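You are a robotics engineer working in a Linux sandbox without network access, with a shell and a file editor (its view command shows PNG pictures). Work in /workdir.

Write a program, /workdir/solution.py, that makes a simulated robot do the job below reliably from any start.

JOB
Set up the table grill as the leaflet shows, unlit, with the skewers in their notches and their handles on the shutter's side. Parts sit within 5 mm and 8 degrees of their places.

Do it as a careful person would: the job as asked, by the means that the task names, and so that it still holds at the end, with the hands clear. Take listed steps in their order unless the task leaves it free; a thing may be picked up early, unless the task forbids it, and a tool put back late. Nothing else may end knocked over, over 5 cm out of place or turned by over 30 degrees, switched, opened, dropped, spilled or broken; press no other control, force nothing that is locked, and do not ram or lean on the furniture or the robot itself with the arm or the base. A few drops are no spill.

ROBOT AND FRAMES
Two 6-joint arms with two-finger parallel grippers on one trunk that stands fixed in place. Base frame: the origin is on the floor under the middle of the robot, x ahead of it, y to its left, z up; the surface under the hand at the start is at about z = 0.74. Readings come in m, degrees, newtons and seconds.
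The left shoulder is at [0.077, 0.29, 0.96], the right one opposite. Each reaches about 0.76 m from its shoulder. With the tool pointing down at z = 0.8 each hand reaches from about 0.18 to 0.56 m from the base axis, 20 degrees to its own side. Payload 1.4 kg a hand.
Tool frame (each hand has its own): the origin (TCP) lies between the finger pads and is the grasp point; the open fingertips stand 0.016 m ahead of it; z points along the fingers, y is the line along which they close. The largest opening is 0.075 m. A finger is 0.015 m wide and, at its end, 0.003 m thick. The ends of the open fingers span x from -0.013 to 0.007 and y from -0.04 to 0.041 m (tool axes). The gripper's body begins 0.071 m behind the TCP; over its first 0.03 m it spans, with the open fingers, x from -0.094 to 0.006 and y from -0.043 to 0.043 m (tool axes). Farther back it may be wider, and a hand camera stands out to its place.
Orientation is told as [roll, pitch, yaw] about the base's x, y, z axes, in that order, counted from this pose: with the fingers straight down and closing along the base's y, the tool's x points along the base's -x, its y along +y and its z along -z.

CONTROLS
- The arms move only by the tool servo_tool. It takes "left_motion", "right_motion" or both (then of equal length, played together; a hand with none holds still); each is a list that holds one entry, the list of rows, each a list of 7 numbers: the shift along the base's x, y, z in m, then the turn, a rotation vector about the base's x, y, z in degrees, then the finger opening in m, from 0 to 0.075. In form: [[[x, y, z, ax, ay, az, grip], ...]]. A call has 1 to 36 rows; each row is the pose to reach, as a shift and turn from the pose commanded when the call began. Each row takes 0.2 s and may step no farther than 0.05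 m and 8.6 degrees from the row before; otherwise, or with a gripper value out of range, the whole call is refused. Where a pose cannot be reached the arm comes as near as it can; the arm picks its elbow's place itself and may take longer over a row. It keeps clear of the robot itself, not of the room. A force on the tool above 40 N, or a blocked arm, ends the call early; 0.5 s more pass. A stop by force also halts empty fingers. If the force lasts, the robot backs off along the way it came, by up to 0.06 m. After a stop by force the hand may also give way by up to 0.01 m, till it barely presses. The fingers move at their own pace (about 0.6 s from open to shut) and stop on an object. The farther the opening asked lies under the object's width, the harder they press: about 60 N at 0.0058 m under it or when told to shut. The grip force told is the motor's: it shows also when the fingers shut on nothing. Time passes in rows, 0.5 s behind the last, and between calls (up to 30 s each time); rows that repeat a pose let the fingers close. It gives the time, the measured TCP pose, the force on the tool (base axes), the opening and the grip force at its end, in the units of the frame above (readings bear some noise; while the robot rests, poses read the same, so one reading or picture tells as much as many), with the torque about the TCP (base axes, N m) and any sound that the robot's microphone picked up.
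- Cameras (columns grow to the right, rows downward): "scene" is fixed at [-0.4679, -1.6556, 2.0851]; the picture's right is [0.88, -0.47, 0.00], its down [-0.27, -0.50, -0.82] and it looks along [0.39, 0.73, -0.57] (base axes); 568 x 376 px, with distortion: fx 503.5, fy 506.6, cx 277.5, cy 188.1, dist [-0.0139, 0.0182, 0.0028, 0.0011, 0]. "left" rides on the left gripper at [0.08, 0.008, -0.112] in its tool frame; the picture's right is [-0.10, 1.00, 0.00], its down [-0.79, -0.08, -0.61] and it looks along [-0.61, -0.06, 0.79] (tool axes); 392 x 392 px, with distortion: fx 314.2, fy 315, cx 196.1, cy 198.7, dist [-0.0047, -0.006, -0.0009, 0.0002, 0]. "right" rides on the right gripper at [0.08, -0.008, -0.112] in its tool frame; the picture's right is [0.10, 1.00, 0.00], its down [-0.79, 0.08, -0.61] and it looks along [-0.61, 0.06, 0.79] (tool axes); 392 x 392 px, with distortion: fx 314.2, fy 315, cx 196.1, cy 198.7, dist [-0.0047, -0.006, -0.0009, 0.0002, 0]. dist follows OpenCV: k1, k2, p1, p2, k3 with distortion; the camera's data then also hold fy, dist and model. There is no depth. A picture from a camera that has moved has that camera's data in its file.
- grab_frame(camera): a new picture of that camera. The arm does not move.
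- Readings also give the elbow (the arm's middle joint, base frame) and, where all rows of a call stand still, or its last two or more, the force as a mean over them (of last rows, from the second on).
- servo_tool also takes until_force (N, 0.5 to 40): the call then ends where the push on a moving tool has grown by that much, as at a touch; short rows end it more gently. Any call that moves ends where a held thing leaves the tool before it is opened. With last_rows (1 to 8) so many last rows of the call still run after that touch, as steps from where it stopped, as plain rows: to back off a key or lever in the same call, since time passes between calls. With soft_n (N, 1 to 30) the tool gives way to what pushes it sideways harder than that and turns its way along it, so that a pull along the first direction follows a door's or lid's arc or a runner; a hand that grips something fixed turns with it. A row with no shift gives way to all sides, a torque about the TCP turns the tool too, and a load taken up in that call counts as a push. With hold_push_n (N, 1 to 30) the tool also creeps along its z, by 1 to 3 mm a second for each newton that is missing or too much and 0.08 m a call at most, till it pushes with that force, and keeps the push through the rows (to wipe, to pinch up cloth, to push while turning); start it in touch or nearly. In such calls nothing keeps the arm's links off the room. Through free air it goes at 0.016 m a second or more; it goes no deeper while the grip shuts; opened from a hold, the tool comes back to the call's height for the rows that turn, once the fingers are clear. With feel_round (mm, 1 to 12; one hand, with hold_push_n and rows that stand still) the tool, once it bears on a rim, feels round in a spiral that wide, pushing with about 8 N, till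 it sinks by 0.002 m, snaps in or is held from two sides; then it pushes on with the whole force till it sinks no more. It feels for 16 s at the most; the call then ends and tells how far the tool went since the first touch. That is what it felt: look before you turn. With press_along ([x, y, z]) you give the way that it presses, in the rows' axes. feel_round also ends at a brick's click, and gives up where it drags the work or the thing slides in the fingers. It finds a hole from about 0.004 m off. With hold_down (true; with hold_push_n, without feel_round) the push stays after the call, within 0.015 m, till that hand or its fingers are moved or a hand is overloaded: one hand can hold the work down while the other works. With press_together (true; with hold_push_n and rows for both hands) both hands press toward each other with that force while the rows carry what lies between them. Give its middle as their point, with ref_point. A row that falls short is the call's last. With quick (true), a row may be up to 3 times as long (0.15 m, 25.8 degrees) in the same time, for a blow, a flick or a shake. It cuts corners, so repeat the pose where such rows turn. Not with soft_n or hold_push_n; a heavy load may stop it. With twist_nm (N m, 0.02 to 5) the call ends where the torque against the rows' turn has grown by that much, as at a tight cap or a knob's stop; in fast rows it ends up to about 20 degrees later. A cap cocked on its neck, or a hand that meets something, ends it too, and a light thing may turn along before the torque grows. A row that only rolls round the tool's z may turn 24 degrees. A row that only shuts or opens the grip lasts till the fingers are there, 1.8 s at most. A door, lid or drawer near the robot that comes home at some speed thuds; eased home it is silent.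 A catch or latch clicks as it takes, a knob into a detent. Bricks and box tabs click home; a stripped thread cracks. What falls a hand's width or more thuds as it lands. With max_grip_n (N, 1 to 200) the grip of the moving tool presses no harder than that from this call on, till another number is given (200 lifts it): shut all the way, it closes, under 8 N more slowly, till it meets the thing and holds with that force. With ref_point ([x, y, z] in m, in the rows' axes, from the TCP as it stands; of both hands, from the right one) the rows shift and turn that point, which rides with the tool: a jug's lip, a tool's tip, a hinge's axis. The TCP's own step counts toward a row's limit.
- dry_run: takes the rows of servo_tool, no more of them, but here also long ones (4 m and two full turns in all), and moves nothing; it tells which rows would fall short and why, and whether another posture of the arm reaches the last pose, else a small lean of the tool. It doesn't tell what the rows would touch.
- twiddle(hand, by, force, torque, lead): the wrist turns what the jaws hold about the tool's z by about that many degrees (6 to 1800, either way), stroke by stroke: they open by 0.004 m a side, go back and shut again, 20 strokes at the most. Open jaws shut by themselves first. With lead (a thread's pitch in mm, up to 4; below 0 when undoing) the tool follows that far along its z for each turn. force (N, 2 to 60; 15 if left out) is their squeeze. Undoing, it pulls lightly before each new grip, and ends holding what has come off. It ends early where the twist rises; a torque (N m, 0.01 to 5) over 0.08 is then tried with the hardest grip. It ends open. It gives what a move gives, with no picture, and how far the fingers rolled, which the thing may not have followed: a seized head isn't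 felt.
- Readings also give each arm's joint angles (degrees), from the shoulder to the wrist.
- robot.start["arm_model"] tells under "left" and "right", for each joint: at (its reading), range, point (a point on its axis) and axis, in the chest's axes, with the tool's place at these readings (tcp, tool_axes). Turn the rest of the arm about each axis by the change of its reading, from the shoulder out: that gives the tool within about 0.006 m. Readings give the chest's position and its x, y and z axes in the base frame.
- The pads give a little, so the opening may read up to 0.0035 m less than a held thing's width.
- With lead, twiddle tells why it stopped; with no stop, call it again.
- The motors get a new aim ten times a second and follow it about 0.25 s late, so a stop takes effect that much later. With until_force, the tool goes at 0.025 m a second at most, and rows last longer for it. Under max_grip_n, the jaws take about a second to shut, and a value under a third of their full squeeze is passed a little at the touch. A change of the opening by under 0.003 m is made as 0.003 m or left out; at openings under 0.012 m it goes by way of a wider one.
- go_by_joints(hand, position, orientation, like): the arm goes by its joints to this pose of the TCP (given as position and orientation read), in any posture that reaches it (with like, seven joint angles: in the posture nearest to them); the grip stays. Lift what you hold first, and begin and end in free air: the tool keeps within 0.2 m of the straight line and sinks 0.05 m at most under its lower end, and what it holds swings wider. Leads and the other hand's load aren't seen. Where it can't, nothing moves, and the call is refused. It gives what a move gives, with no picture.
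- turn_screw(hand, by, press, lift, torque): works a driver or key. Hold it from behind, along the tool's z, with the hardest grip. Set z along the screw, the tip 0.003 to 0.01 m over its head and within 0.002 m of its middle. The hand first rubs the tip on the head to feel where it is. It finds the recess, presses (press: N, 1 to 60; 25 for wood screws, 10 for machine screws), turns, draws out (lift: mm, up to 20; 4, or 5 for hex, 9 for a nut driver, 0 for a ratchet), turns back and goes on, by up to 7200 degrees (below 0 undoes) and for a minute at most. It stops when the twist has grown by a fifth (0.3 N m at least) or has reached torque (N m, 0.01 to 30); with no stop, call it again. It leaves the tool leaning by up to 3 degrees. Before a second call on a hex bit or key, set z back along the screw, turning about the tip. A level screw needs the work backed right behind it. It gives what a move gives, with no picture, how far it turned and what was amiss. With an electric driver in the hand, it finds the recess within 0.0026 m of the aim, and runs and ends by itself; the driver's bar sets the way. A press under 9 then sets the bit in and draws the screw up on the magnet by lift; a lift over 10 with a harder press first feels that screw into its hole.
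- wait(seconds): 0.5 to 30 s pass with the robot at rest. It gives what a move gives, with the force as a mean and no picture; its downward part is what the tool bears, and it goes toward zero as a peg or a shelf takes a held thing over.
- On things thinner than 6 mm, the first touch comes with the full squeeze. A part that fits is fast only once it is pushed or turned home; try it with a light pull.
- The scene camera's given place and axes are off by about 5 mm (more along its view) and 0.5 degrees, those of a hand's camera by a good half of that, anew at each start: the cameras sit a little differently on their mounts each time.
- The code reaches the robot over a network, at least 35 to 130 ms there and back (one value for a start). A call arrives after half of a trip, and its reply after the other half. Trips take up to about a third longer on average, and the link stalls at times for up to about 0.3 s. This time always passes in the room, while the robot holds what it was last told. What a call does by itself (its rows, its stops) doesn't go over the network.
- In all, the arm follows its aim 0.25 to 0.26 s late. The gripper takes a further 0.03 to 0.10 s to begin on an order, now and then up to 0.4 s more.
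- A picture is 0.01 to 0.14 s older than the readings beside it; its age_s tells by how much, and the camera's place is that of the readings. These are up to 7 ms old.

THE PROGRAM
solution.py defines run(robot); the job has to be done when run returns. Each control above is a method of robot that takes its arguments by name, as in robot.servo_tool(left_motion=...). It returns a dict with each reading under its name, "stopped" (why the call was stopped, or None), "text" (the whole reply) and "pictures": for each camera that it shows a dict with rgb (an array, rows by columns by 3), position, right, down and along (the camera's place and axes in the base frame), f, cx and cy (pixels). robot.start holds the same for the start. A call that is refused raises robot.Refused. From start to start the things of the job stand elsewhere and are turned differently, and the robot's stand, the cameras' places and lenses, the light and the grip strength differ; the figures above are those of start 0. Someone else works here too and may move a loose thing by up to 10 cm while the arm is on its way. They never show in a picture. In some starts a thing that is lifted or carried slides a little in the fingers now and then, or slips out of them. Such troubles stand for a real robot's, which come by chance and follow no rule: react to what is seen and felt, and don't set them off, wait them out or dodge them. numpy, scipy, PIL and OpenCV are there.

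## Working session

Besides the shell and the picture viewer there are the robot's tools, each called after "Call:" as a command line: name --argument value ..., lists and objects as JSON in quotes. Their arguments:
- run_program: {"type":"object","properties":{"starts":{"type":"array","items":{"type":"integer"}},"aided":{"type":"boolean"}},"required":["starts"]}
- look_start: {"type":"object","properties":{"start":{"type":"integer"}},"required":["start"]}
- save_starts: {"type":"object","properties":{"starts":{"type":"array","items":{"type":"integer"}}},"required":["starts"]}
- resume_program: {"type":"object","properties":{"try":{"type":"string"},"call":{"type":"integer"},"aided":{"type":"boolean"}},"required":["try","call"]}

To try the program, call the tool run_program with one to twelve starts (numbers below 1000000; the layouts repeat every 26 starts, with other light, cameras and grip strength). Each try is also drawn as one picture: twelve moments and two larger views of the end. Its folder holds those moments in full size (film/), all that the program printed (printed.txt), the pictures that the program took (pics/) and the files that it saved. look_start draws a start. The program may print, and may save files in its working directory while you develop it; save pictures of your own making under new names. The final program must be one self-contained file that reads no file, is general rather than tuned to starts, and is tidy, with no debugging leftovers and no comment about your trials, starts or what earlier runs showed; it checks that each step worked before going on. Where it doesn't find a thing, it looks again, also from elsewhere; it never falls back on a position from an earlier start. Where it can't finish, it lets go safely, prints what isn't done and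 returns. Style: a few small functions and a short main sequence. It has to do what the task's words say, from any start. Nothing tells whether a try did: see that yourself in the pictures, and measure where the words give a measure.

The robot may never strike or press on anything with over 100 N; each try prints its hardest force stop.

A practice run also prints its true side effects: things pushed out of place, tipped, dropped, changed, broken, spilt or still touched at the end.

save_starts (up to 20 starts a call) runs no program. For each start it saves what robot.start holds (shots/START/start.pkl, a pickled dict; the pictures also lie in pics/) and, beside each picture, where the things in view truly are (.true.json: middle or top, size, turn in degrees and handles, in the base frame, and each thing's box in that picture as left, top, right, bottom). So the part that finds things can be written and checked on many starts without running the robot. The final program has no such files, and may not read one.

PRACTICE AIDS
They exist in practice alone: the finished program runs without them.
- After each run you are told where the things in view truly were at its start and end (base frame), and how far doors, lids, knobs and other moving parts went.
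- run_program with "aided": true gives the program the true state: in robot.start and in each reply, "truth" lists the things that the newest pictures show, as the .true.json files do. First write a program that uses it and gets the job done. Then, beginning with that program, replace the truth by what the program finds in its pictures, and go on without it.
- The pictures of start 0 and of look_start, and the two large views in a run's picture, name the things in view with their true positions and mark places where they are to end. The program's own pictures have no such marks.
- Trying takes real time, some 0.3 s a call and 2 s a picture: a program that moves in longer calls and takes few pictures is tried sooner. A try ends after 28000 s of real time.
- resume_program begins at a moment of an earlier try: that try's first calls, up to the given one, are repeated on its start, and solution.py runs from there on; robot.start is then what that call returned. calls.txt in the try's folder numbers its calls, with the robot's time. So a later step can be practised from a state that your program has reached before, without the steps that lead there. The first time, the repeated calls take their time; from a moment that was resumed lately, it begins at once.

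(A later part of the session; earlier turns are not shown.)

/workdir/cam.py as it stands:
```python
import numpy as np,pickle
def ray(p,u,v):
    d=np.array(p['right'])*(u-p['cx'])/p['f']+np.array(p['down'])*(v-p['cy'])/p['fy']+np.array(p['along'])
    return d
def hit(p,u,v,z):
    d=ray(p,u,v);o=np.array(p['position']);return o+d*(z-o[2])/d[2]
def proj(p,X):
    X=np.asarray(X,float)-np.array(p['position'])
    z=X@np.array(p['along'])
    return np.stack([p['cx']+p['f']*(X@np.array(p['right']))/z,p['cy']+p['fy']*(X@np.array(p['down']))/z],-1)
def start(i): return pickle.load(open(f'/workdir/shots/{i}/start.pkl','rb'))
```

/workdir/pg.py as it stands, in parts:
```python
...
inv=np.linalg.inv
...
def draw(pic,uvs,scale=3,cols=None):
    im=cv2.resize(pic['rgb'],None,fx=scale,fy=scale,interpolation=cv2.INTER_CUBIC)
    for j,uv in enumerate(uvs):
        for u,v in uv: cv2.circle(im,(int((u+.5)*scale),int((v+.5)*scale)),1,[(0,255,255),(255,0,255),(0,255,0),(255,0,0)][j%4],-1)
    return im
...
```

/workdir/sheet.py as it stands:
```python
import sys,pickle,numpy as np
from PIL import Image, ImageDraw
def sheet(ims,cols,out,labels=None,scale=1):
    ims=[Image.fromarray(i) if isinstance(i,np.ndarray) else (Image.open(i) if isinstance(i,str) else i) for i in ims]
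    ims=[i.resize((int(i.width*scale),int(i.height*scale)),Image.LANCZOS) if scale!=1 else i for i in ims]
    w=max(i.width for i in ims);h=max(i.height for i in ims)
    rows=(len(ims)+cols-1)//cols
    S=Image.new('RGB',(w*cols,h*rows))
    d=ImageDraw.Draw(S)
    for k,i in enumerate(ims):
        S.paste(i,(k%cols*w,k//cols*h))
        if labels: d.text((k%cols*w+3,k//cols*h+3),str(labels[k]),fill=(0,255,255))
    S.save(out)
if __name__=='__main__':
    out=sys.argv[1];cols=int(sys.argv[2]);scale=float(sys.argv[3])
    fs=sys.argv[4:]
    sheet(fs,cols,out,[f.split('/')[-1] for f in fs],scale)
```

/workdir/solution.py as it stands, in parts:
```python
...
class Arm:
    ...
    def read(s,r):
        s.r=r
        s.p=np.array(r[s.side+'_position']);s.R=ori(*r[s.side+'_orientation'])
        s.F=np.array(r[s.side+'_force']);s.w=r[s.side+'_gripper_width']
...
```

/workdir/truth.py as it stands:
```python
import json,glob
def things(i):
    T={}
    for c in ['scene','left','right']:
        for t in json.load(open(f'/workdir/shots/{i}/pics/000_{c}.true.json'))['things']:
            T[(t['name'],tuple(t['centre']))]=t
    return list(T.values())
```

View /workdir/view/a.png

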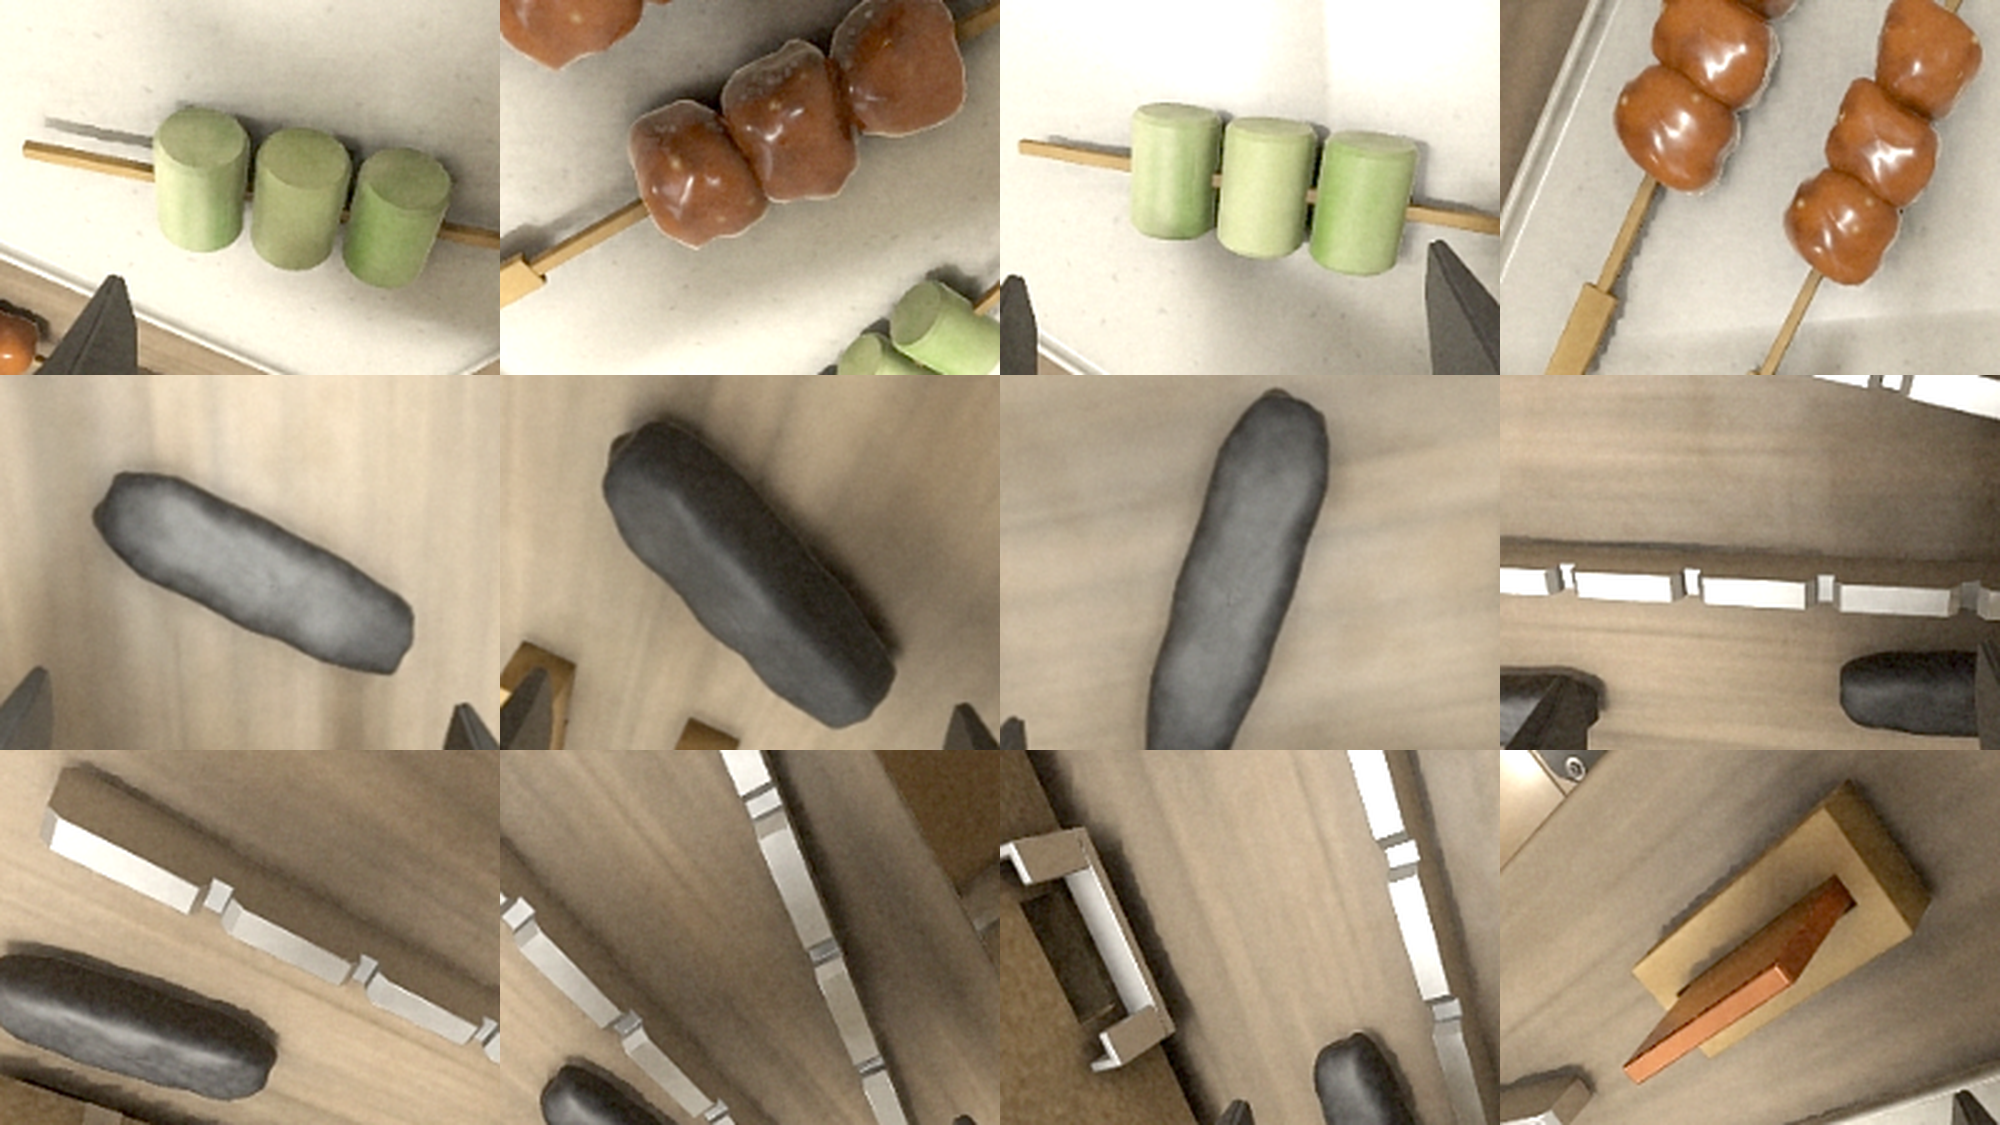

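```bash
cd /workdir; python - <<'E'
from sheet import sheet
from cam import *
from PIL import Image
ims=[]
for i in (0,1,5,14,22,9):
    s=start(i);p=s['pictures']['scene'];c=proj(p,[0.2,0,0.85]);print(i,p['position'],s['chest position'],s['left_position'],s['right_position'])
    im=Image.fromarray(np.clip((p['rgb']/255.)**0.6*280,0,255).astype(np.uint8)).crop((c[0]-130,c[1]-100,c[0]+130,c[1]+100));ims.append(im)
sheet(ims,3,'view/a.png',None,2.5)
print({tuple(start(i)['chest position']) for i in range(28)})
print([ (np.round(start(i)['left_position'],2).tolist(),np.round(start(i)['right_position'],2).tolist()) for i in range(28)])
E
```

```text
0 [-0.4679 -1.6556  2.0851] [-0.0, 0.0, 0.96] [0.3056, 0.1335, 0.9932] [0.3091, -0.1267, 0.9931]
1 [ 0.0504 -0.3445  1.7505] [-0.0001, -0.0, 0.9601] [0.265, 0.4523, 1.0231] [0.2872, -0.1702, 0.9929]
5 [ 0.2747 -0.6845  1.4158] [0.0001, 0.0001, 0.9597] [0.2359, 0.4929, 0.9926] [0.27, -0.0444, 0.9934]
14 [ 0.5193 -0.4484  1.6428] [0.0, -0.0001, 0.96] [0.0698, 0.5705, 1.0248] [0.4, -0.3011, 0.8847]
22 [ 0.6728 -0.3851  1.5536] [-0.0, -0.0002, 0.9599] [0.1578, 0.5436, 1.034] [0.2727, 0.0123, 0.9935]
9 [-0.0938 -1.0237  2.3131] [0.0001, -0.0, 0.9597] [0.2671, 0.0634, 0.9931] [0.3259, -0.2229, 0.9929]
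{(0.0002, -0.0002, 0.9599), (0.0001, -0.0, 0.9597), (0.0001, 0.0001, 0.96), (0.0002, -0.0001, 0.9601), (0.0, -0.0001, 0.96), (-0.0001, -0.0001, 0.96), (-0.0, 0.0001, 0.9602), (0.0, 0.0001, 0.9601), (0.0001, 0.0001, 0.9599), (-0.0, 0.0001, 0.96), (0.0, 0.0002, 0.9599), (0.0001, -0.0, 0.9599), (0.0, 0.0, 0.9602), (-0.0001, -0.0, 0.9601), (0.0001, -0.0001, 0.96), (0.0, 0.0, 0.9601), (0.0001, 0.0001, 0.9597), (-0.0, -0.0002, 0.9599), (-0.0, 0.0002, 0.9598), (-0.0001, 0.0, 0.96), (0.0001, 0.0001, 0.9601), (-0.0001, 0.0001, 0.9599), (-0.0, 0.0, 0.96)}
[([0.31, 0.13, 0.99], [0.31, -0.13, 0.99]), ([0.26, 0.45, 1.02], [0.29, -0.17, 0.99]), ([0.26, 0.46, 0.99], [0.26, -0.08, 0.99]), ([0.27, 0.03, 0.99], [0.3, -0.25, 0.99]), ([0.31, 0.24, 0.99], [0.27, -0.03, 0.99]), ([0.24, 0.49, 0.99], [0.27, -0.04, 0.99]), ([0.26, 0.46, 0.99], [0.31, -0.12, 0.99]), ([0.29, 0.16, 0.99], [0.31, -0.12, 0.99]), ([0.27, 0.06, 0.99], [0.33, -0.22, 0.99]), ([0.27, 0.06, 0.99], [0.33, -0.22, 0.99]), ([0.3, 0.15, 0.99], [0.31, -0.11, 0.99]), ([0.26, 0.46, 0.99], [0.31, -0.13, 0.99]), ([0.29, 0.16, 0.99], [0.31, -0.13, 0.99]), ([0.26, 0.08, 1.02], [0.28, -0.18, 0.99]), ([0.07, 0.57, 1.02], [0.4, -0.3, 0.88]), ([0.27, 0.05, 1.02], [0.28, -0.18, 1.03]), ([0.27, 0.06, 0.99], [0.28, -0.18, 1.03]), ([0.27, 0.06, 0.99], [0.29, -0.16, 0.99]), ([0.26, 0.08, 1.02], [0.33, -0.22, 0.99]), ([0.33, 0.21, 0.99], [0.31, -0.12, 0.99]), ([0.27, 0.03, 0.99], [0.28, -0.19, 1.02]), ([0.31, 0.12, 0.99], [0.3, -0.15, 0.99]), ([0.16, 0.54, 1.03], [0.27, 0.01, 0.99]), ([0.31, 0.13, 0.99], [0.26, -0.47, 0.99]), ([0.27, 0.06, 0.99], [0.31, -0.24, 0.99]), ([0.26, 0.08, 0.99], [0.31, -0.13, 0.99]), ([0.26, 0.08, 0.99], [0.32, -0.11, 0.99]), ([0.27, 0.45, 0.99], [0.3, -0.14, 0.99])]
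```

View /workdir/view/a.png

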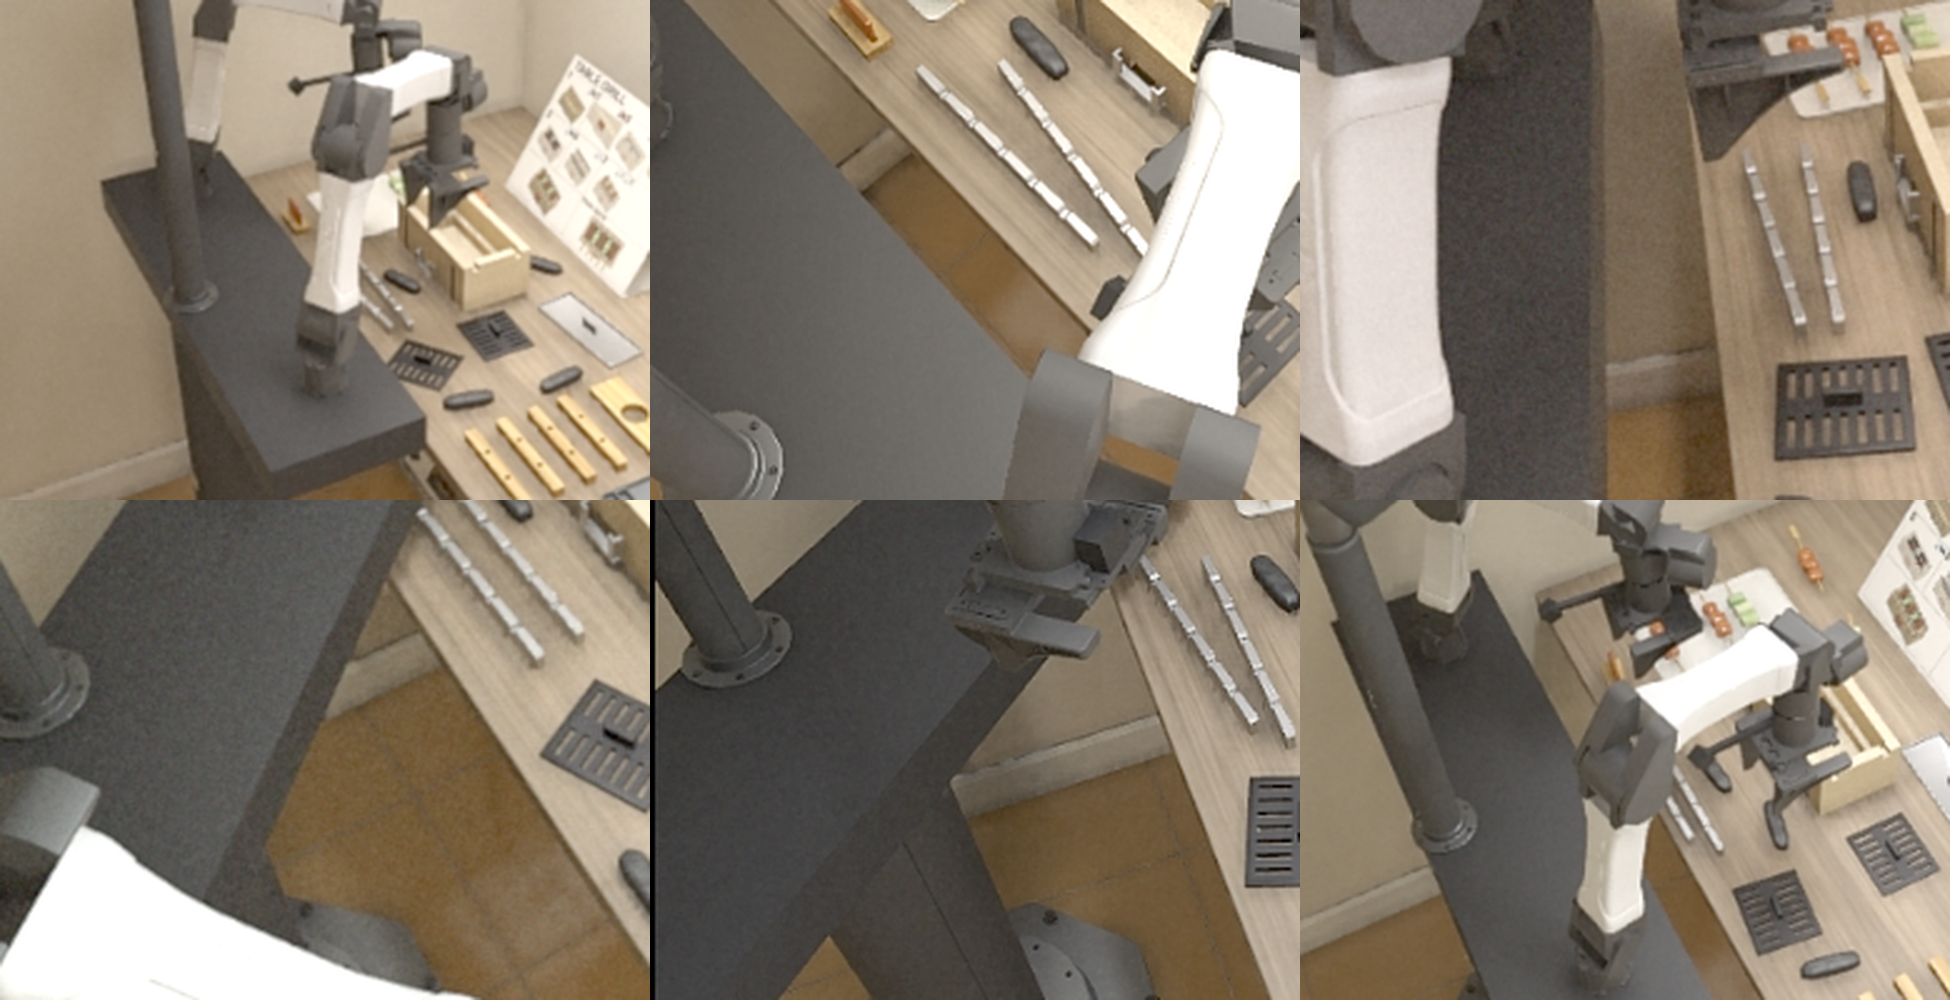

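```bash
cd /workdir; python - <<'E'
from cam import *
np.set_printoptions(precision=3,suppress=True)
p=start(0)['pictures']['scene'];c=proj(p,[0.2,0,0.85])
for u,v,z in((102,182,.893),(222,152,.893),(424,417,.893),(275,475,.893),(190,295,.893),(322,390,.893),(424,457,.84),(424,457,.85)):
    print(hit(p,round(c[0]-130)+u/2.5,round(c[1]-100)+v/2.5,z))
p=start(9)['pictures']['scene'];c=proj(p,[0.2,0,0.85])
for u,v,z in((1333-1300,622-500,.893),(1478-1300,572-500,.893),(143,330,.893),(145,150,.893)):
    print(hit(p,round(c[0]-130)+u/2.5,round(c[1]-100)+v/2.5,z))
# table corner in left pictures
for i,u,v in((1,562-333,16),(5,1910-1665,37),(11,1917-1665,362-333)):
    p=start(i)['pictures']['left'];print(i,hit(p,u/.85,v/.85,.74))
E
python - <<'E'
import os;os.chdir('/workdir')
from truth import things
for i in (1,5,11):print([(t['name'],t['centre']) for t in things(i) if 'rail' in t['name'] or 'grill' in t['name'] or 'vent' in t['name']])
E
```

```text
[-0.091  0.328  0.893]
[0.136 0.326 0.893]
[ 0.133 -0.492  0.893]
[-0.092 -0.499  0.893]
[-0.062 -0.069  0.893]
[ 0.031 -0.374  0.893]
[ 0.122 -0.513  0.84 ]
[ 0.117 -0.523  0.85 ]
[-0.097  0.39   0.893]
[0.129 0.383 0.893]
[-0.074 -0.034  0.893]
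[0.032 0.259 0.893]
1 [0.248 0.537 0.74 ]
5 [0.239 0.593 0.74 ]
11 [0.257 0.564 0.74 ]
[('vent shutter', [0.289, 0.315, 0.766]), ('skewer rail', [0.3, 0.1, 0.752]), ('skewer rail', [0.344, 0.05, 0.752])]
[('vent shutter', [0.308, 0.372, 0.766]), ('skewer rail', [0.308, 0.095, 0.752]), ('skewer rail', [0.354, 0.09, 0.752])]
[('vent shutter', [0.307, 0.322, 0.766]), ('skewer rail', [0.298, 0.049, 0.752]), ('skewer rail', [0.346, 0.063, 0.752])]
```

```bash
mkdir -p /workdir/src; cd /workdir/src; cat > a_geo.py <<'E'
"""Sets up the table grill as its leaflet shows.

The hand cameras find every part by fitting its shape to their pictures. The same fits calibrate the arms, so that
grips and placings, which are planned clear of everything around, land within about a millimetre.
Lengths are in metres and angles in radians, except in the tables of measures (millimetres and degrees).
"""
import itertools
from functools import cached_property, lru_cache

import cv2
import numpy as np
from numpy.linalg import inv, norm
from scipy.spatial.transform import Rotation

MM, DEG = 1e-3, np.pi / 180
TABLE = 0.74
OPEN = 0.075
X, Y, Z = 0, 1, 2
RNG = np.random.default_rng(0)


class Trouble(Exception):
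    """A step did not work out."""


# ---------------------------------------------------------------- poses (4 x 4, any number of them at once)

def shift(x=0.0, y=0.0, z=0.0):
    place = np.stack(np.broadcast_arrays(x, y, z), -1)
    pose = np.tile(np.eye(4), place.shape[:-1] + (1, 1))
    pose[..., :3, 3] = place
    return pose


def turn(axis, angle):
    pose = np.tile(np.eye(4), np.shape(angle) + (1, 1))
    i, j = (axis + 1) % 3, (axis + 2) % 3
    pose[..., i, i] = pose[..., j, j] = np.cos(angle)
    pose[..., j, i], pose[..., i, j] = np.sin(angle), -np.sin(angle)
    return pose


def twist(six):
    """The pose made of a shift and a rotation vector."""
    six = np.asarray(six, float)
    pose = shift(six[..., 0], six[..., 1], six[..., 2])
    pose[..., :3, :3] = Rotation.from_rotvec(six[..., 3:].reshape(-1, 3)).as_matrix().reshape(pose[..., :3, :3].shape)
    return pose


def untwist(pose):
    turns = Rotation.from_matrix(pose[..., :3, :3].reshape(-1, 3, 3)).as_rotvec()
    return np.concatenate([pose[..., :3, 3], turns.reshape(pose[..., :3, 3].shape)], -1)


def apply(pose, points):
    return points @ np.swapaxes(pose[..., :3, :3], -1, -2) + pose[..., None, :3, 3]


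def combinations(*choices):
    """One flat array for each list of choices, together holding every combination."""
    return [grid.ravel() for grid in np.meshgrid(*choices, indexing='ij')]


def between(start, end, step=0.01, angle=3 * DEG):
    """The poses of a straight move, without its start."""
    move = untwist(inv(start) @ end)
    count = int(max(norm(move[:3]) / step, norm(move[3:]) / angle)) + 1
    return start @ twist(np.arange(1, count + 1)[:, None] / count * move)


# ---------------------------------------------------------------- shapes

def box_distance(points, boxes):
    """Signed distance of points (..., 3) from each of the boxes (n, 3, 2)."""
    out = np.maximum(boxes[..., 0] - points[..., None, :], points[..., None, :] - boxes[..., 1])
    return norm(np.maximum(out, 0), axis=-1) + np.minimum(out.max(-1), 0)


def box_edges(boxes, step):
    """Points on the outer and inner edges of a union of boxes, with the edges' directions."""
    points, ways = [np.zeros((0, 3))], [np.zeros((0, 3))]
    for box, axis, a, b in itertools.product(boxes, range(3), (0, 1), (0, 1)):
        way, u, v = np.roll(np.eye(3), -axis, 0)
        count = int(np.ptp(box[axis]) / step + 0.5)
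        along = box[axis, 0] + np.ptp(box[axis]) * (np.arange(count) + 0.5) / max(count, 1)
        line = along[:, None] * way + u * box[:, a] + v * box[:, b]
        filled = sum((box_distance(line + 0.2 * MM * (s * u + t * v), boxes) < 0).any(-1)
                     for s in (-1, 1) for t in (-1, 1))
        points.append(line[filled % 2 == 1])
        ways.append(np.tile(way, (len(points[-1]), 1)))
    return np.vstack(points), np.vstack(ways)


def mirrored(boxes, axis):
    """The boxes (x from, x to, y from, y to, z from, z to) and their mirror images."""
    images = np.array(boxes, float).reshape(-1, 3, 2)
    images[:, axis] = -images[:, axis, ::-1]
    return list(boxes) + images.reshape(-1, 6).tolist()


def lump(middle, half, profile, squareness, axis=X):
    """The corners of a rounded body: rings round an axis, scaled as the profile says."""
    angle = np.arange(16) * np.pi / 8
    ring = np.stack([np.cos(angle), np.sin(angle)], 1)
    ring /= norm(ring, squareness, axis=1, keepdims=True)
    points = [(side * along, *(scale * point)) for along, scale in profile for side in (-1, 1) for point in ring]
    return np.roll(points, axis, 1) * half + middle


class Shape:
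    """A union of boxes and rounded lumps, given in millimetres."""

    def __init__(self, boxes=(), lumps=(), step=3):
        self.boxes = np.reshape(boxes, (-1, 3, 2)) * MM
        self.lumps = [np.array(points) * MM for points in lumps]
        self.step = step * MM
        around = np.reshape([np.stack([p.min(0), p.max(0)], 1) for p in self.lumps], (-1, 3, 2))
        self.solids = np.concatenate([self.boxes, around])
        self.cores = np.concatenate([self.boxes, around + np.ptp(around, axis=2)[..., None] * [0.12, -0.12]])
        self.bounds = np.stack([self.solids[..., 0].min(0), self.solids[..., 1].max(0)], 1)
        self.middle = self.bounds.mean(1)

    @cached_property
    def edges(self):
        return box_edges(self.boxes, self.step)

    @cached_property
    def skin(self):
        """Points that stand for the shape in checks for clearance."""
        return np.vstack([box_edges(self.boxes, 5 * MM)[0][::2], *(points[::2] for points in self.lumps)])

    def outline(self, eye):
        """Points on the edges and on the lumps' contours as seen from eye, their directions and their weights."""
        points, ways = [self.edges[0]], [self.edges[1]]
        for corners in self.lumps:
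            sight = np.linalg.svd([corners.mean(0) - eye])[2]
            rays = (corners - eye) @ sight.T
            flat = (rays[:, 1:] / np.abs(rays[:, :1]) * norm(corners.mean(0) - eye)).astype(np.float32)
            ring = cv2.convexHull(flat, returnPoints=False)[:, 0]
            ring = np.r_[ring, ring[0]]
            length = np.r_[0, np.cumsum(norm(np.diff(flat[ring], axis=0), axis=1))]
            along = np.arange(self.step / 2, length[-1], self.step)
            points.append(np.stack([np.interp(along, length, c) for c in corners[ring].T], 1))
            way = np.diff(corners[ring], axis=0)[np.searchsorted(length, along) - 1]
            ways.append(way / norm(way, axis=1, keepdims=True))
        weights = np.where(np.arange(sum(map(len, points))) < len(points[0]), 1.0, 0.25)
        return np.vstack(points), np.vstack(ways), weights


def hidden(points, eye, boxes):
    """Whether a box lies between the eye and each point."""
    way = (eye - points)[..., None, :] + 1e-9
    a, b = (boxes[..., 0] + 1e-4 - points[..., None, :]) / way, (boxes[..., 1] - 1e-4 - points[..., None, :]) / way
    enter, leave = np.minimum(a, b).max(-1), np.maximum(a, b).min(-1)
    return ((leave > np.maximum(enter, 0.01)) & (enter < 1)).any(-1)


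def skewer_shape(piece):
    return Shape([(-70, 66, -2, 2, 8.5, 12.5), (-100, -70, -4.5, 4.5, 8.5, 12.5)],
                 [piece + (x, 0, 10.5) for x in (-23.5, 0, 23.5)], 2.5)


# Each shape stands on z = 0 with its length along x. The grill's shutter side is -y; a skewer's handle is at -x.
SHAPES = {
    'grill': Shape(
        [(-130, 130, -50, 50, 6, 20.5), (-31.9, 31.9, -76.9, -66, 12, 16.6)]
        + mirrored([(-130, 130, 50, 66, 6, 100), (-114, 114, 40, 50, 20.5, 46)], Y)
        + mirrored([(114, 130, -50, 50, 20.5, 86.6), (114, 130, -37.8, 37.8, 86.6, 100), (102, 114, -40, 40, 20.5, 46),
                    (114, 130, 48.2, 50, 86.6, 100), (114, 130, -50, -48.2, 86.6, 100), (84, 96, -66.8, -66, 8, 84),
                    (29.3, 31.9, -76.9, -66, 16.6, 45), (21.1, 29.3, -76.9, -74.4, 16.6, 45)], X), step=4),
    'shutter': Shape([(-28, 28, -3, 3, 0, 45)], step=2),
    'holder': Shape([(-36, 36, -16, 16, 0, 4)] + mirrored([(-36, 36, 4.2, 16, 4, 16)], Y)
                    + mirrored([(29.5, 36, -4.2, 4.2, 4, 16)], X)),
    'pan': Shape([(-100, 100, -38, 38, 0, 2.5), (-18, 18, -2.7, 2.7, 2.5, 24)]
                 + mirrored([(-100, 100, 36, 38, 2.5, 10)], Y) + mirrored([(98, 100, -36, 36, 2.5, 10)], X)),
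    'grate': Shape([(-55, 55, -9.2, 9.2, 0, 5.3), (-15.5, 15.5, -3.6, 3.6, 5.3, 24)]
                   + mirrored([(-55, 55, 40, 48.5, 0, 5.3)], Y)
                   + mirrored([(45.2, 55, -40, 40, 0, 5.3)]
                              + [(x - 4.15, x + 4.15, -40, 40, 0, 5.3) for x in (7.05, 21.15, 35.25)], X)),
    'charcoal': Shape(lumps=[lump((0, 0, 11.5), (42.5, 12.5, 11.5), [(1, .5), (.92, .72), (.7, .94), (.3, 1)], 3)]),
    'rail': Shape([(-130, 130, -4.5, 4.5, 0, 17.5)]
                  + mirrored([(x + 2.6, end - 2.6, -4.5, 4.5, 17.5, 20.5) for x, end in ((0, 44), (44, 88), (88, 132.6))]
                             + [(x + 6, end - 6, -4.5, 4.5, 20.5, 24) for x, end in ((0, 44), (44, 88), (88, 133))], X)),
    'chicken': skewer_shape(lump(0, (12.5, 13.5, 11), [(1, .55), (.75, .88), (.3, 1)], 2.8)),
    'leek': skewer_shape(lump(0, (10.5, 13.5, 10.5), [(1, .93), (.94, 1)], 2, Y)),
    'platter': Shape([(-95, 95, -130, 130, 0, 4)] + mirrored([(-87, 87, 126, 130, 4, 8)], Y)
                     + mirrored([(91, 95, -122, 122, 4, 8)], X), step=6),
    'leaflet': Shape([(-225, 225, 0, 20, -20, 335)]),
    'wall': Shape([(-900, 0, -900, 900, -100, 900)]),
    'robot': Shape([(-100, 145, -430, 430, 800, 895), (-110, -30, -40, 40, 895, 1700)]
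                   + mirrored([(10, 115, 250, 350, 895, 1000)], Y)),
}


class Thing:
    def __init__(self, kind, pose):
        self.kind, self.shape, self.pose = kind, SHAPES[kind], pose

    @property
    def middle(self):
        return apply(self.pose, self.shape.middle[None])[0]


def clearance(points, radii, things):
    """How far each set of balls (..., n, 3) stays from the table and the things; exact up to 3 cm."""
    radii = np.broadcast_to(radii, points.shape[:-1])
    gap = np.minimum(points[..., Z] - TABLE - radii, 0.03)
    flat = points.reshape(-1, 3)
    corners = np.array(list(itertools.product(*zip(flat.min(0) - 0.08, flat.max(0) + 0.08))))
    for thing in things:
        back, bounds = inv(thing.pose), thing.shape.bounds
        reach = apply(back, corners)
        if (reach.min(0) > bounds[:, 1]).any() or (reach.max(0) < bounds[:, 0]).any():
            continue
        local = apply(back, flat).reshape(points.shape)
        out = np.abs(local - thing.shape.middle) - np.ptp(bounds, axis=1) / 2
        near = np.maximum(np.maximum(out[..., X], out[..., Y]), out[..., Z]) - radii < gap.min(-1, keepdims=True).clip(0)
        gap[near] = np.minimum(gap[near], box_distance(local[near], thing.shape.solids).min(-1) - radii[near])
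    return gap.min(-1)


# ---------------------------------------------------------------- the arm and its gripper

DOWN = turn(Y, np.pi)  # the tool pointing straight down, its camera on the robot's side
LINKS = [((0, 0, 0), Z), ((0.02, 0, 0), Y), ((0, 0, 0.264), Y), ((-0.06, 0, 0.245), Y), ((0, 0, 0.0739), X),
         ((0, 0, 0), Z)]
FLANGE = shift(0.0441, 0, 0.1663)
LIMITS = np.array([(-100, -70, 25, -86, -75, -116), (100, 116, 165, 86, 75, 116)]) * DEG
TIP = 16 * MM
# Cross-sections of a finger: z, x from, x to, and y from, y to as counted from the pad.
FINGER = np.array([(16, -5, 6, 0, 2.5), (-11, -29, 6, 0.5, 7.5), (-32, -49, 6, 1, 16), (-45, -70, 6, 1.3, 21),
                   (-53, -94, 6, 1.5, 24), (-70, -94, 6, 1.5, 24)]) * MM


def chain(joints):
    """The frames of the six joints and of the tool, seen from the arm's foot."""
    frames = [np.eye(4)]
    for i, (offset, axis) in enumerate(LINKS):
        frames.append(frames[-1] @ shift(*offset) @ turn(axis, joints[..., i]))
    return frames[1:] + [frames[-1] @ FLANGE]


def solve_joints(tool):
    """The joint angles for tool poses seen from the arm's foot; NaN where the arm is too short."""
    upper, fore, bend, link = 0.264, np.hypot(0.06, 0.245), np.arctan2(0.06, 0.245), 0.0739
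    wrist = (tool @ inv(FLANGE))[..., :3, 3]
    heading = np.arctan2(wrist[..., Y], wrist[..., X])
    hand = turn(Z, -heading) @ tool
    pitch = np.arctan2(hand[..., X, Z], hand[..., Z, Z]) % (2 * np.pi)
    out = np.hypot(wrist[..., X], wrist[..., Y]) - 0.02 - link * np.sin(pitch)
    up = wrist[..., Z] - link * np.cos(pitch)
    cosine = (out ** 2 + up ** 2 - upper ** 2 - fore ** 2) / (2 * upper * fore)
    elbow = np.arccos(np.where(np.abs(cosine) <= 1, cosine, np.nan))
    shoulder = np.arctan2(out, up) - np.arctan2(fore * np.sin(elbow), upper + fore * cosine)
    return np.stack([heading, shoulder, elbow + bend, pitch - shoulder - elbow - bend,
                     -np.arcsin(hand[..., Y, Z].clip(-1, 1)), np.arctan2(hand[..., Y, X], hand[..., Y, Y])], -1)


def finger_pieces(width):
    """The corners of the convex pieces of both fingers, those at the tips first."""
    return [np.array([(x, side * (width / 2 + y), z) for z, *spans in FINGER[i:i + 2]
                      for x in spans[:2] for y in spans[2:]]) for i in range(len(FINGER) - 1) for side in (-1, 1)]


@lru_cache(maxsize=None)
def hand_balls(width):
    """Points and radii that cover the gripper and its camera, in the tool's frame."""
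    balls = []
    for z in np.r_[16:-30:-4, -34:-72:-9] * MM:
        x0, x1, y0, y1 = (np.interp(-z, -FINGER[:, 0], column) for column in FINGER[:, 1:].T)
        for side in (-1, 1):
            balls += [(x, side * (width / 2 + y1), z, 0) for x in np.linspace(x0, x1, int((x1 - x0) / 0.018) + 2)]
            balls += [(x, side * (width / 2 + y0), z, 0) for x in (x0, x1)]
    balls += [(x, y, -0.079, 0.009) for x in np.linspace(-0.086, -0.002, 7) for y in (-0.036, 0, 0.036)]
    balls += [(-0.044, 0, -0.11, 0.035), (-0.044, 0, -0.166, 0.05), (0.087, 0, -0.122, 0.028)]
    balls += [(x, 0, -0.118, 0.008) for x in (0, 0.02, 0.04, 0.06)]
    return np.array(balls)[:, :3], np.array(balls)[:, 3]
E
cat > b_see.py <<'E'


# ---------------------------------------------------------------- pictures

def camera_pose(picture):
    pose = shift(*picture['position'])
    pose[:3, :3] = Rotation.from_matrix(np.array([picture[key] for key in ('right', 'down', 'along')]).T).as_matrix()
    return pose


def project(lens, points):
    """The pixels of points given in the camera's frame."""
    depth = np.maximum(points[..., Z], 1e-3)
    x, y = (points[..., X] / depth).clip(-1.5, 1.5), (points[..., Y] / depth).clip(-1.5, 1.5)
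    k1, k2, p1, p2 = lens['dist'][:4]
    r = x * x + y * y
    scale = 1 + k1 * r + k2 * r * r
    return np.stack([lens['cx'] + lens['f'] * (x * scale + 2 * p1 * x * y + p2 * (r + 2 * x * x)),
                     lens['cy'] + lens['fy'] * (y * scale + p1 * (r + 2 * y * y) + 2 * p2 * x * y)], -1)


def lookup(image, pixels):
    """The image's values at the pixels, nought outside."""
    column, row = np.moveaxis(np.rint(pixels).astype(int), -1, 0)
    height, width = image.shape[-2:]
    inside = (column >= 0) & (column < width) & (row >= 0) & (row < height)
    return image[..., row.clip(0, height - 1), column.clip(0, width - 1)] * inside


def unobstructed(lens, mount, width):
    """Which pixels the hand's own gripper leaves free."""
    free = np.zeros(lens['rgb'].shape[:2], np.uint8)
    free[1:-1, 1:-1] = 1
    body = np.array(list(itertools.product((-0.094, 0.007), (-0.07, 0.07), (-0.064, -0.09))))
    for piece in finger_pieces(width) + [body]:
        cv2.fillConvexPoly(free, cv2.convexHull(np.rint(project(lens, apply(inv(mount), piece))).astype(np.int32)), 0)
    return cv2.erode(free, np.ones((7, 7), np.uint8)) > 0


class View:
    """A picture of a hand camera, and the means to fit shapes to it."""

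    def __init__(self, picture, joints, free):
        self.picture, self.joints, self.free = picture, joints, free
        self.tones = cv2.GaussianBlur(np.sqrt(picture['rgb'].astype(np.float32)), (0, 0), 0.7)

    @lru_cache(maxsize=8)
    def edge_maps(self, blur):
        """How much edge there is near each pixel, for twelve directions."""
        dx, dy = (cv2.Sobel(self.tones, cv2.CV_32F, *order) / 8 for order in ((1, 0), (0, 1)))
        strongest = (dx * dx + dy * dy).argmax(-1)[..., None]
        dx, dy = (np.take_along_axis(d, strongest, -1)[..., 0] for d in (dx, dy))
        strength, angle = np.minimum(np.hypot(dx, dy), 0.4) * self.free, np.arctan2(dy, dx)
        return [cv2.GaussianBlur(strength * np.cos(angle - k * np.pi / 12) ** 8, (0, 0), blur) for k in range(12)]

    def visible(self, shape, pose, blockers):
        """The outline's points in sight, their pixels, the normals there and their weights.

        The pose is given in the camera's frame, as are those of the blockers (pairs of a shape and a pose).
        """
        points, ways, weights = shape.outline(inv(pose)[:3, 3])
        seen = lookup(self.free, project(self.picture, apply(pose, points)))
        for other, place in [(shape, pose), *blockers]:
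            local, eye = apply(inv(place) @ pose, points), inv(place)[:3, 3]
            if other is shape or hidden(local[seen], eye, other.bounds[None]).any():
                seen[seen] = ~hidden(local[seen], eye, other.cores)
        pixels = project(self.picture, apply(pose, points[seen]))
        along = project(self.picture, apply(pose, points[seen] + MM * ways[seen])) - pixels
        size = norm(along, axis=1) + 1e-9
        return points[seen], pixels, along[:, ::-1] * (-1, 1) / size[:, None], weights[seen] * np.minimum(size, 1)

    def nearest_edges(self, pixels, normals, reach):
        """How far along each normal the likeliest edge lies, and whether there is one."""
        steps = np.arange(-reach - 1, reach + 1.1, 0.5)
        across = pixels[:, None] + steps[:, None] * normals[:, None]
        profile = np.mean([cv2.remap(self.tones, (across + k * normals[:, None, ::-1] * (1, -1)).astype(np.float32),
                                     None, cv2.INTER_LINEAR, borderMode=cv2.BORDER_REPLICATE) for k in range(-2, 3)], 0)
        slope = norm(profile[:, 2:] - profile[:, :-2], axis=-1)
        before, here, after, steps = slope[:, :-2], slope[:, 1:-1], slope[:, 2:], steps[2:-2]
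        peaks = (here >= before) & (here > after) & (here > 0.2)
        score = peaks * np.minimum(here, 1.5) * np.exp(-(steps / reach) ** 2)
        best = np.arange(len(pixels)), score.argmax(1)
        fine = 0.25 * (before - after)[best] / np.minimum((before - 2 * here + after)[best], -1e-6)
        return steps[best[1]] + fine.clip(-0.25, 0.25), peaks[best]

    def rough_fit(self, shape, pose, spread, blockers):
        """The twist, out of many drawn from the spread (a covariance), that best lays the outline on edges."""
        points, _, normals, _ = self.visible(shape, pose, blockers)
        some = slice(None, None, len(points) // 250 + 1)
        points, normals = points[some], normals[some]
        bins = np.rint(np.arctan2(normals[:, 1], normals[:, 0]) * 12 / np.pi).astype(int) % 12
        middle, scatter = np.zeros(6), 2 * spread
        for blur in (4, 4, 2.5, 2.5, 1.3, 1.3):
            tries = middle + RNG.normal(size=(400, 6)) @ np.linalg.cholesky(scatter).T
            pixels = project(self.picture, apply(pose @ twist(tries), points))
            score = sum(lookup(edges, pixels[:, bins == k]).sum(1) for k, edges in enumerate(self.edge_maps(blur)))
            score = score * (1 - 0.004 * np.sum(tries @ inv(spread) * tries, 1))
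            best = tries[np.argsort(-score)[:30]]
            middle, scatter = best[:10].mean(0), np.cov(best.T) + 0.1 * scatter
        return middle

    def fit(self, shape, pose, spread, blockers=()):
        """The twist that lays the shape on the picture, its covariance, and the share of the outline that fits."""
        if len(self.visible(shape, pose, blockers)[0]) < 12:
            return np.zeros(6), spread, 0.0
        starts = np.zeros(6), self.rough_fit(shape, pose, spread, blockers)
        return max((self.fine_fit(shape, pose, spread, blockers, start) for start in starts), key=lambda fit: fit[2])

    def fine_fit(self, shape, pose, spread, blockers, move):
        for reach in (4, 3, 3, 2, 2, 1.5):
            points, pixels, normals, weights = self.visible(shape, pose @ twist(move), blockers)
            if len(points) < 12:
                return np.zeros(6), spread, 0.0
            offsets, found = self.nearest_edges(pixels, normals, reach)
            nudged = project(self.picture, apply(pose @ twist(move + 1e-5 * np.eye(6)), points))
            slopes = np.sum((nudged - pixels) * normals, -1).T / 1e-5
            step = np.zeros(6)
            for _ in range(5):
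                misfit = offsets - slopes @ step
                trust = found * weights * min(2, 300 / len(points)) / (1 + (misfit / (0.35 * reach)) ** 2)
                left = inv(slopes.T * trust @ slopes + inv(spread))
                step = left @ (slopes.T @ (trust * offsets) - inv(spread) @ move)
            move = move + step
        return move, left, np.average(found & (np.abs(misfit) < 1), weights=np.sqrt(weights) + 1e-9)
E
cd ..; cat > build.py <<'E'
import glob,sys
src=''.join(open(f).read() for f in sorted(glob.glob('/workdir/src/[a-y]_*.py')))
open('/workdir/core.py','w').write(src)
if len(sys.argv)>1:
    open('/workdir/solution.py','w').write(src+''.join('\n\n'+open(f).read() for f in sys.argv[1:] if f!='final'))
E
python build.py; cat > t1.py <<'E'
from core import *
import pickle
from sheet import sheet
from pg import draw
from cam import start
np.set_printoptions(precision=2,suppress=True,linewidth=170)
def reading(r,s):
    T=shift(*r[s+'_position']);T[:3,:3]=Rotation.from_euler('xyz',r[s+'_orientation'],degrees=True).as_matrix();return T@DOWN
if __name__=='__main__':
  ims=[];D=[]
  for i in range(28):
    r=start(i)
    for s in('left','right'):
        pic=r['pictures'][s];M=inv(reading(r,s))@camera_pose(pic)
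        v=View(pic,None,np.ones((392,392),bool));sh=Shape(lumps=[p/MM for p in finger_pieces(r[s+'_gripper_width'])[:2]],step=1)
        C=np.diag([3*MM]*3+[0.4*DEG]*3)**2
        x,C2,q=v.fit(sh,inv(M),C);D.append(np.r_[x[:3]/MM,x[3:]/DEG,q])
        if i<4:
            print(untwist(M)[:3]/MM,Rotation.from_matrix(M[:3,:3]).as_euler('xyz',degrees=True))
            ims.append(draw(dict(rgb=np.clip((pic['rgb']/255.)**0.6*280,0,255).astype(np.uint8)),[v.visible(sh,inv(M)@twist(x),())[1]],4)[550:900,250:1350])
  D=np.array(D);print(D[:16]);print(np.median(D[::2],0),np.median(D[1::2],0),D.std(0))
  sheet(ims,2,'view/a.png',None,.9)
E
time python t1.py
```

```text
[  80.53    8.33 -111.7 ] [-37.76   0.05  95.59]
[  80.16   -8.1  -111.94] [-37.74   0.09  84.47]
[  79.97    7.49 -111.54] [-37.82   0.    95.6 ]
[  79.84   -7.49 -112.14] [-37.79   0.01  84.43]
[  80.27    7.09 -111.59] [-37.8   -0.06  95.65]
[  79.73   -7.62 -111.93] [-37.76  -0.07  84.44]
[  79.16    8.18 -111.86] [-37.66   0.01  95.54]
[  80.53   -7.7  -111.52] [-37.68   0.06  84.43]
[[ 1.46  0.4  -1.61  0.07 -0.   -0.    0.67]
 [ 2.3  -0.97 -3.17 -0.13  0.08  0.09  0.67]
 [ 1.8  -3.07 -3.82  0.12 -0.02  0.05  0.7 ]
 [-1.33  2.23 -1.1   0.1  -0.06 -0.08  0.66]
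 [ 1.92  3.41 -4.16  0.1  -0.03 -0.05  0.69]
 [ 5.91  1.17 -2.82  0.09 -0.04 -0.09  0.63]
 [-0.62 -0.32  0.9   0.07 -0.02 -0.04  0.65]
 [ 2.74 -1.04 -3.57  0.    0.04  0.07  0.66]
 [-2.78  1.93  2.37 -0.02  0.03  0.04  0.67]
 [ 0.77 -1.41  0.75  0.26  0.01 -0.21  0.67]
 [-3.49 -0.37  0.51  0.03 -0.06 -0.01  0.68]
 [ 4.24  0.57 -2.24  0.11 -0.02 -0.11  0.66]
 [-0.61  3.91  3.25  0.04  0.02 -0.03  0.65]
 [ 1.3   2.53 -2.85  0.04 -0.03 -0.05  0.66]
 [ 0.97  3.75 -2.52 -0.02 -0.01 -0.07  0.71]
 [ 1.02  1.16 -2.89  0.06  0.02  0.02  0.63]]
[-0.45  0.32 -1.22  0.02 -0.01 -0.01  0.67] [ 1.08 -0.4  -0.96  0.08  0.01 -0.03  0.67] [2.9  1.97 2.94 0.1  0.03 0.09 0.02]
real	0m33.556s
user	0m32.333s
sys	0m0.739s
```

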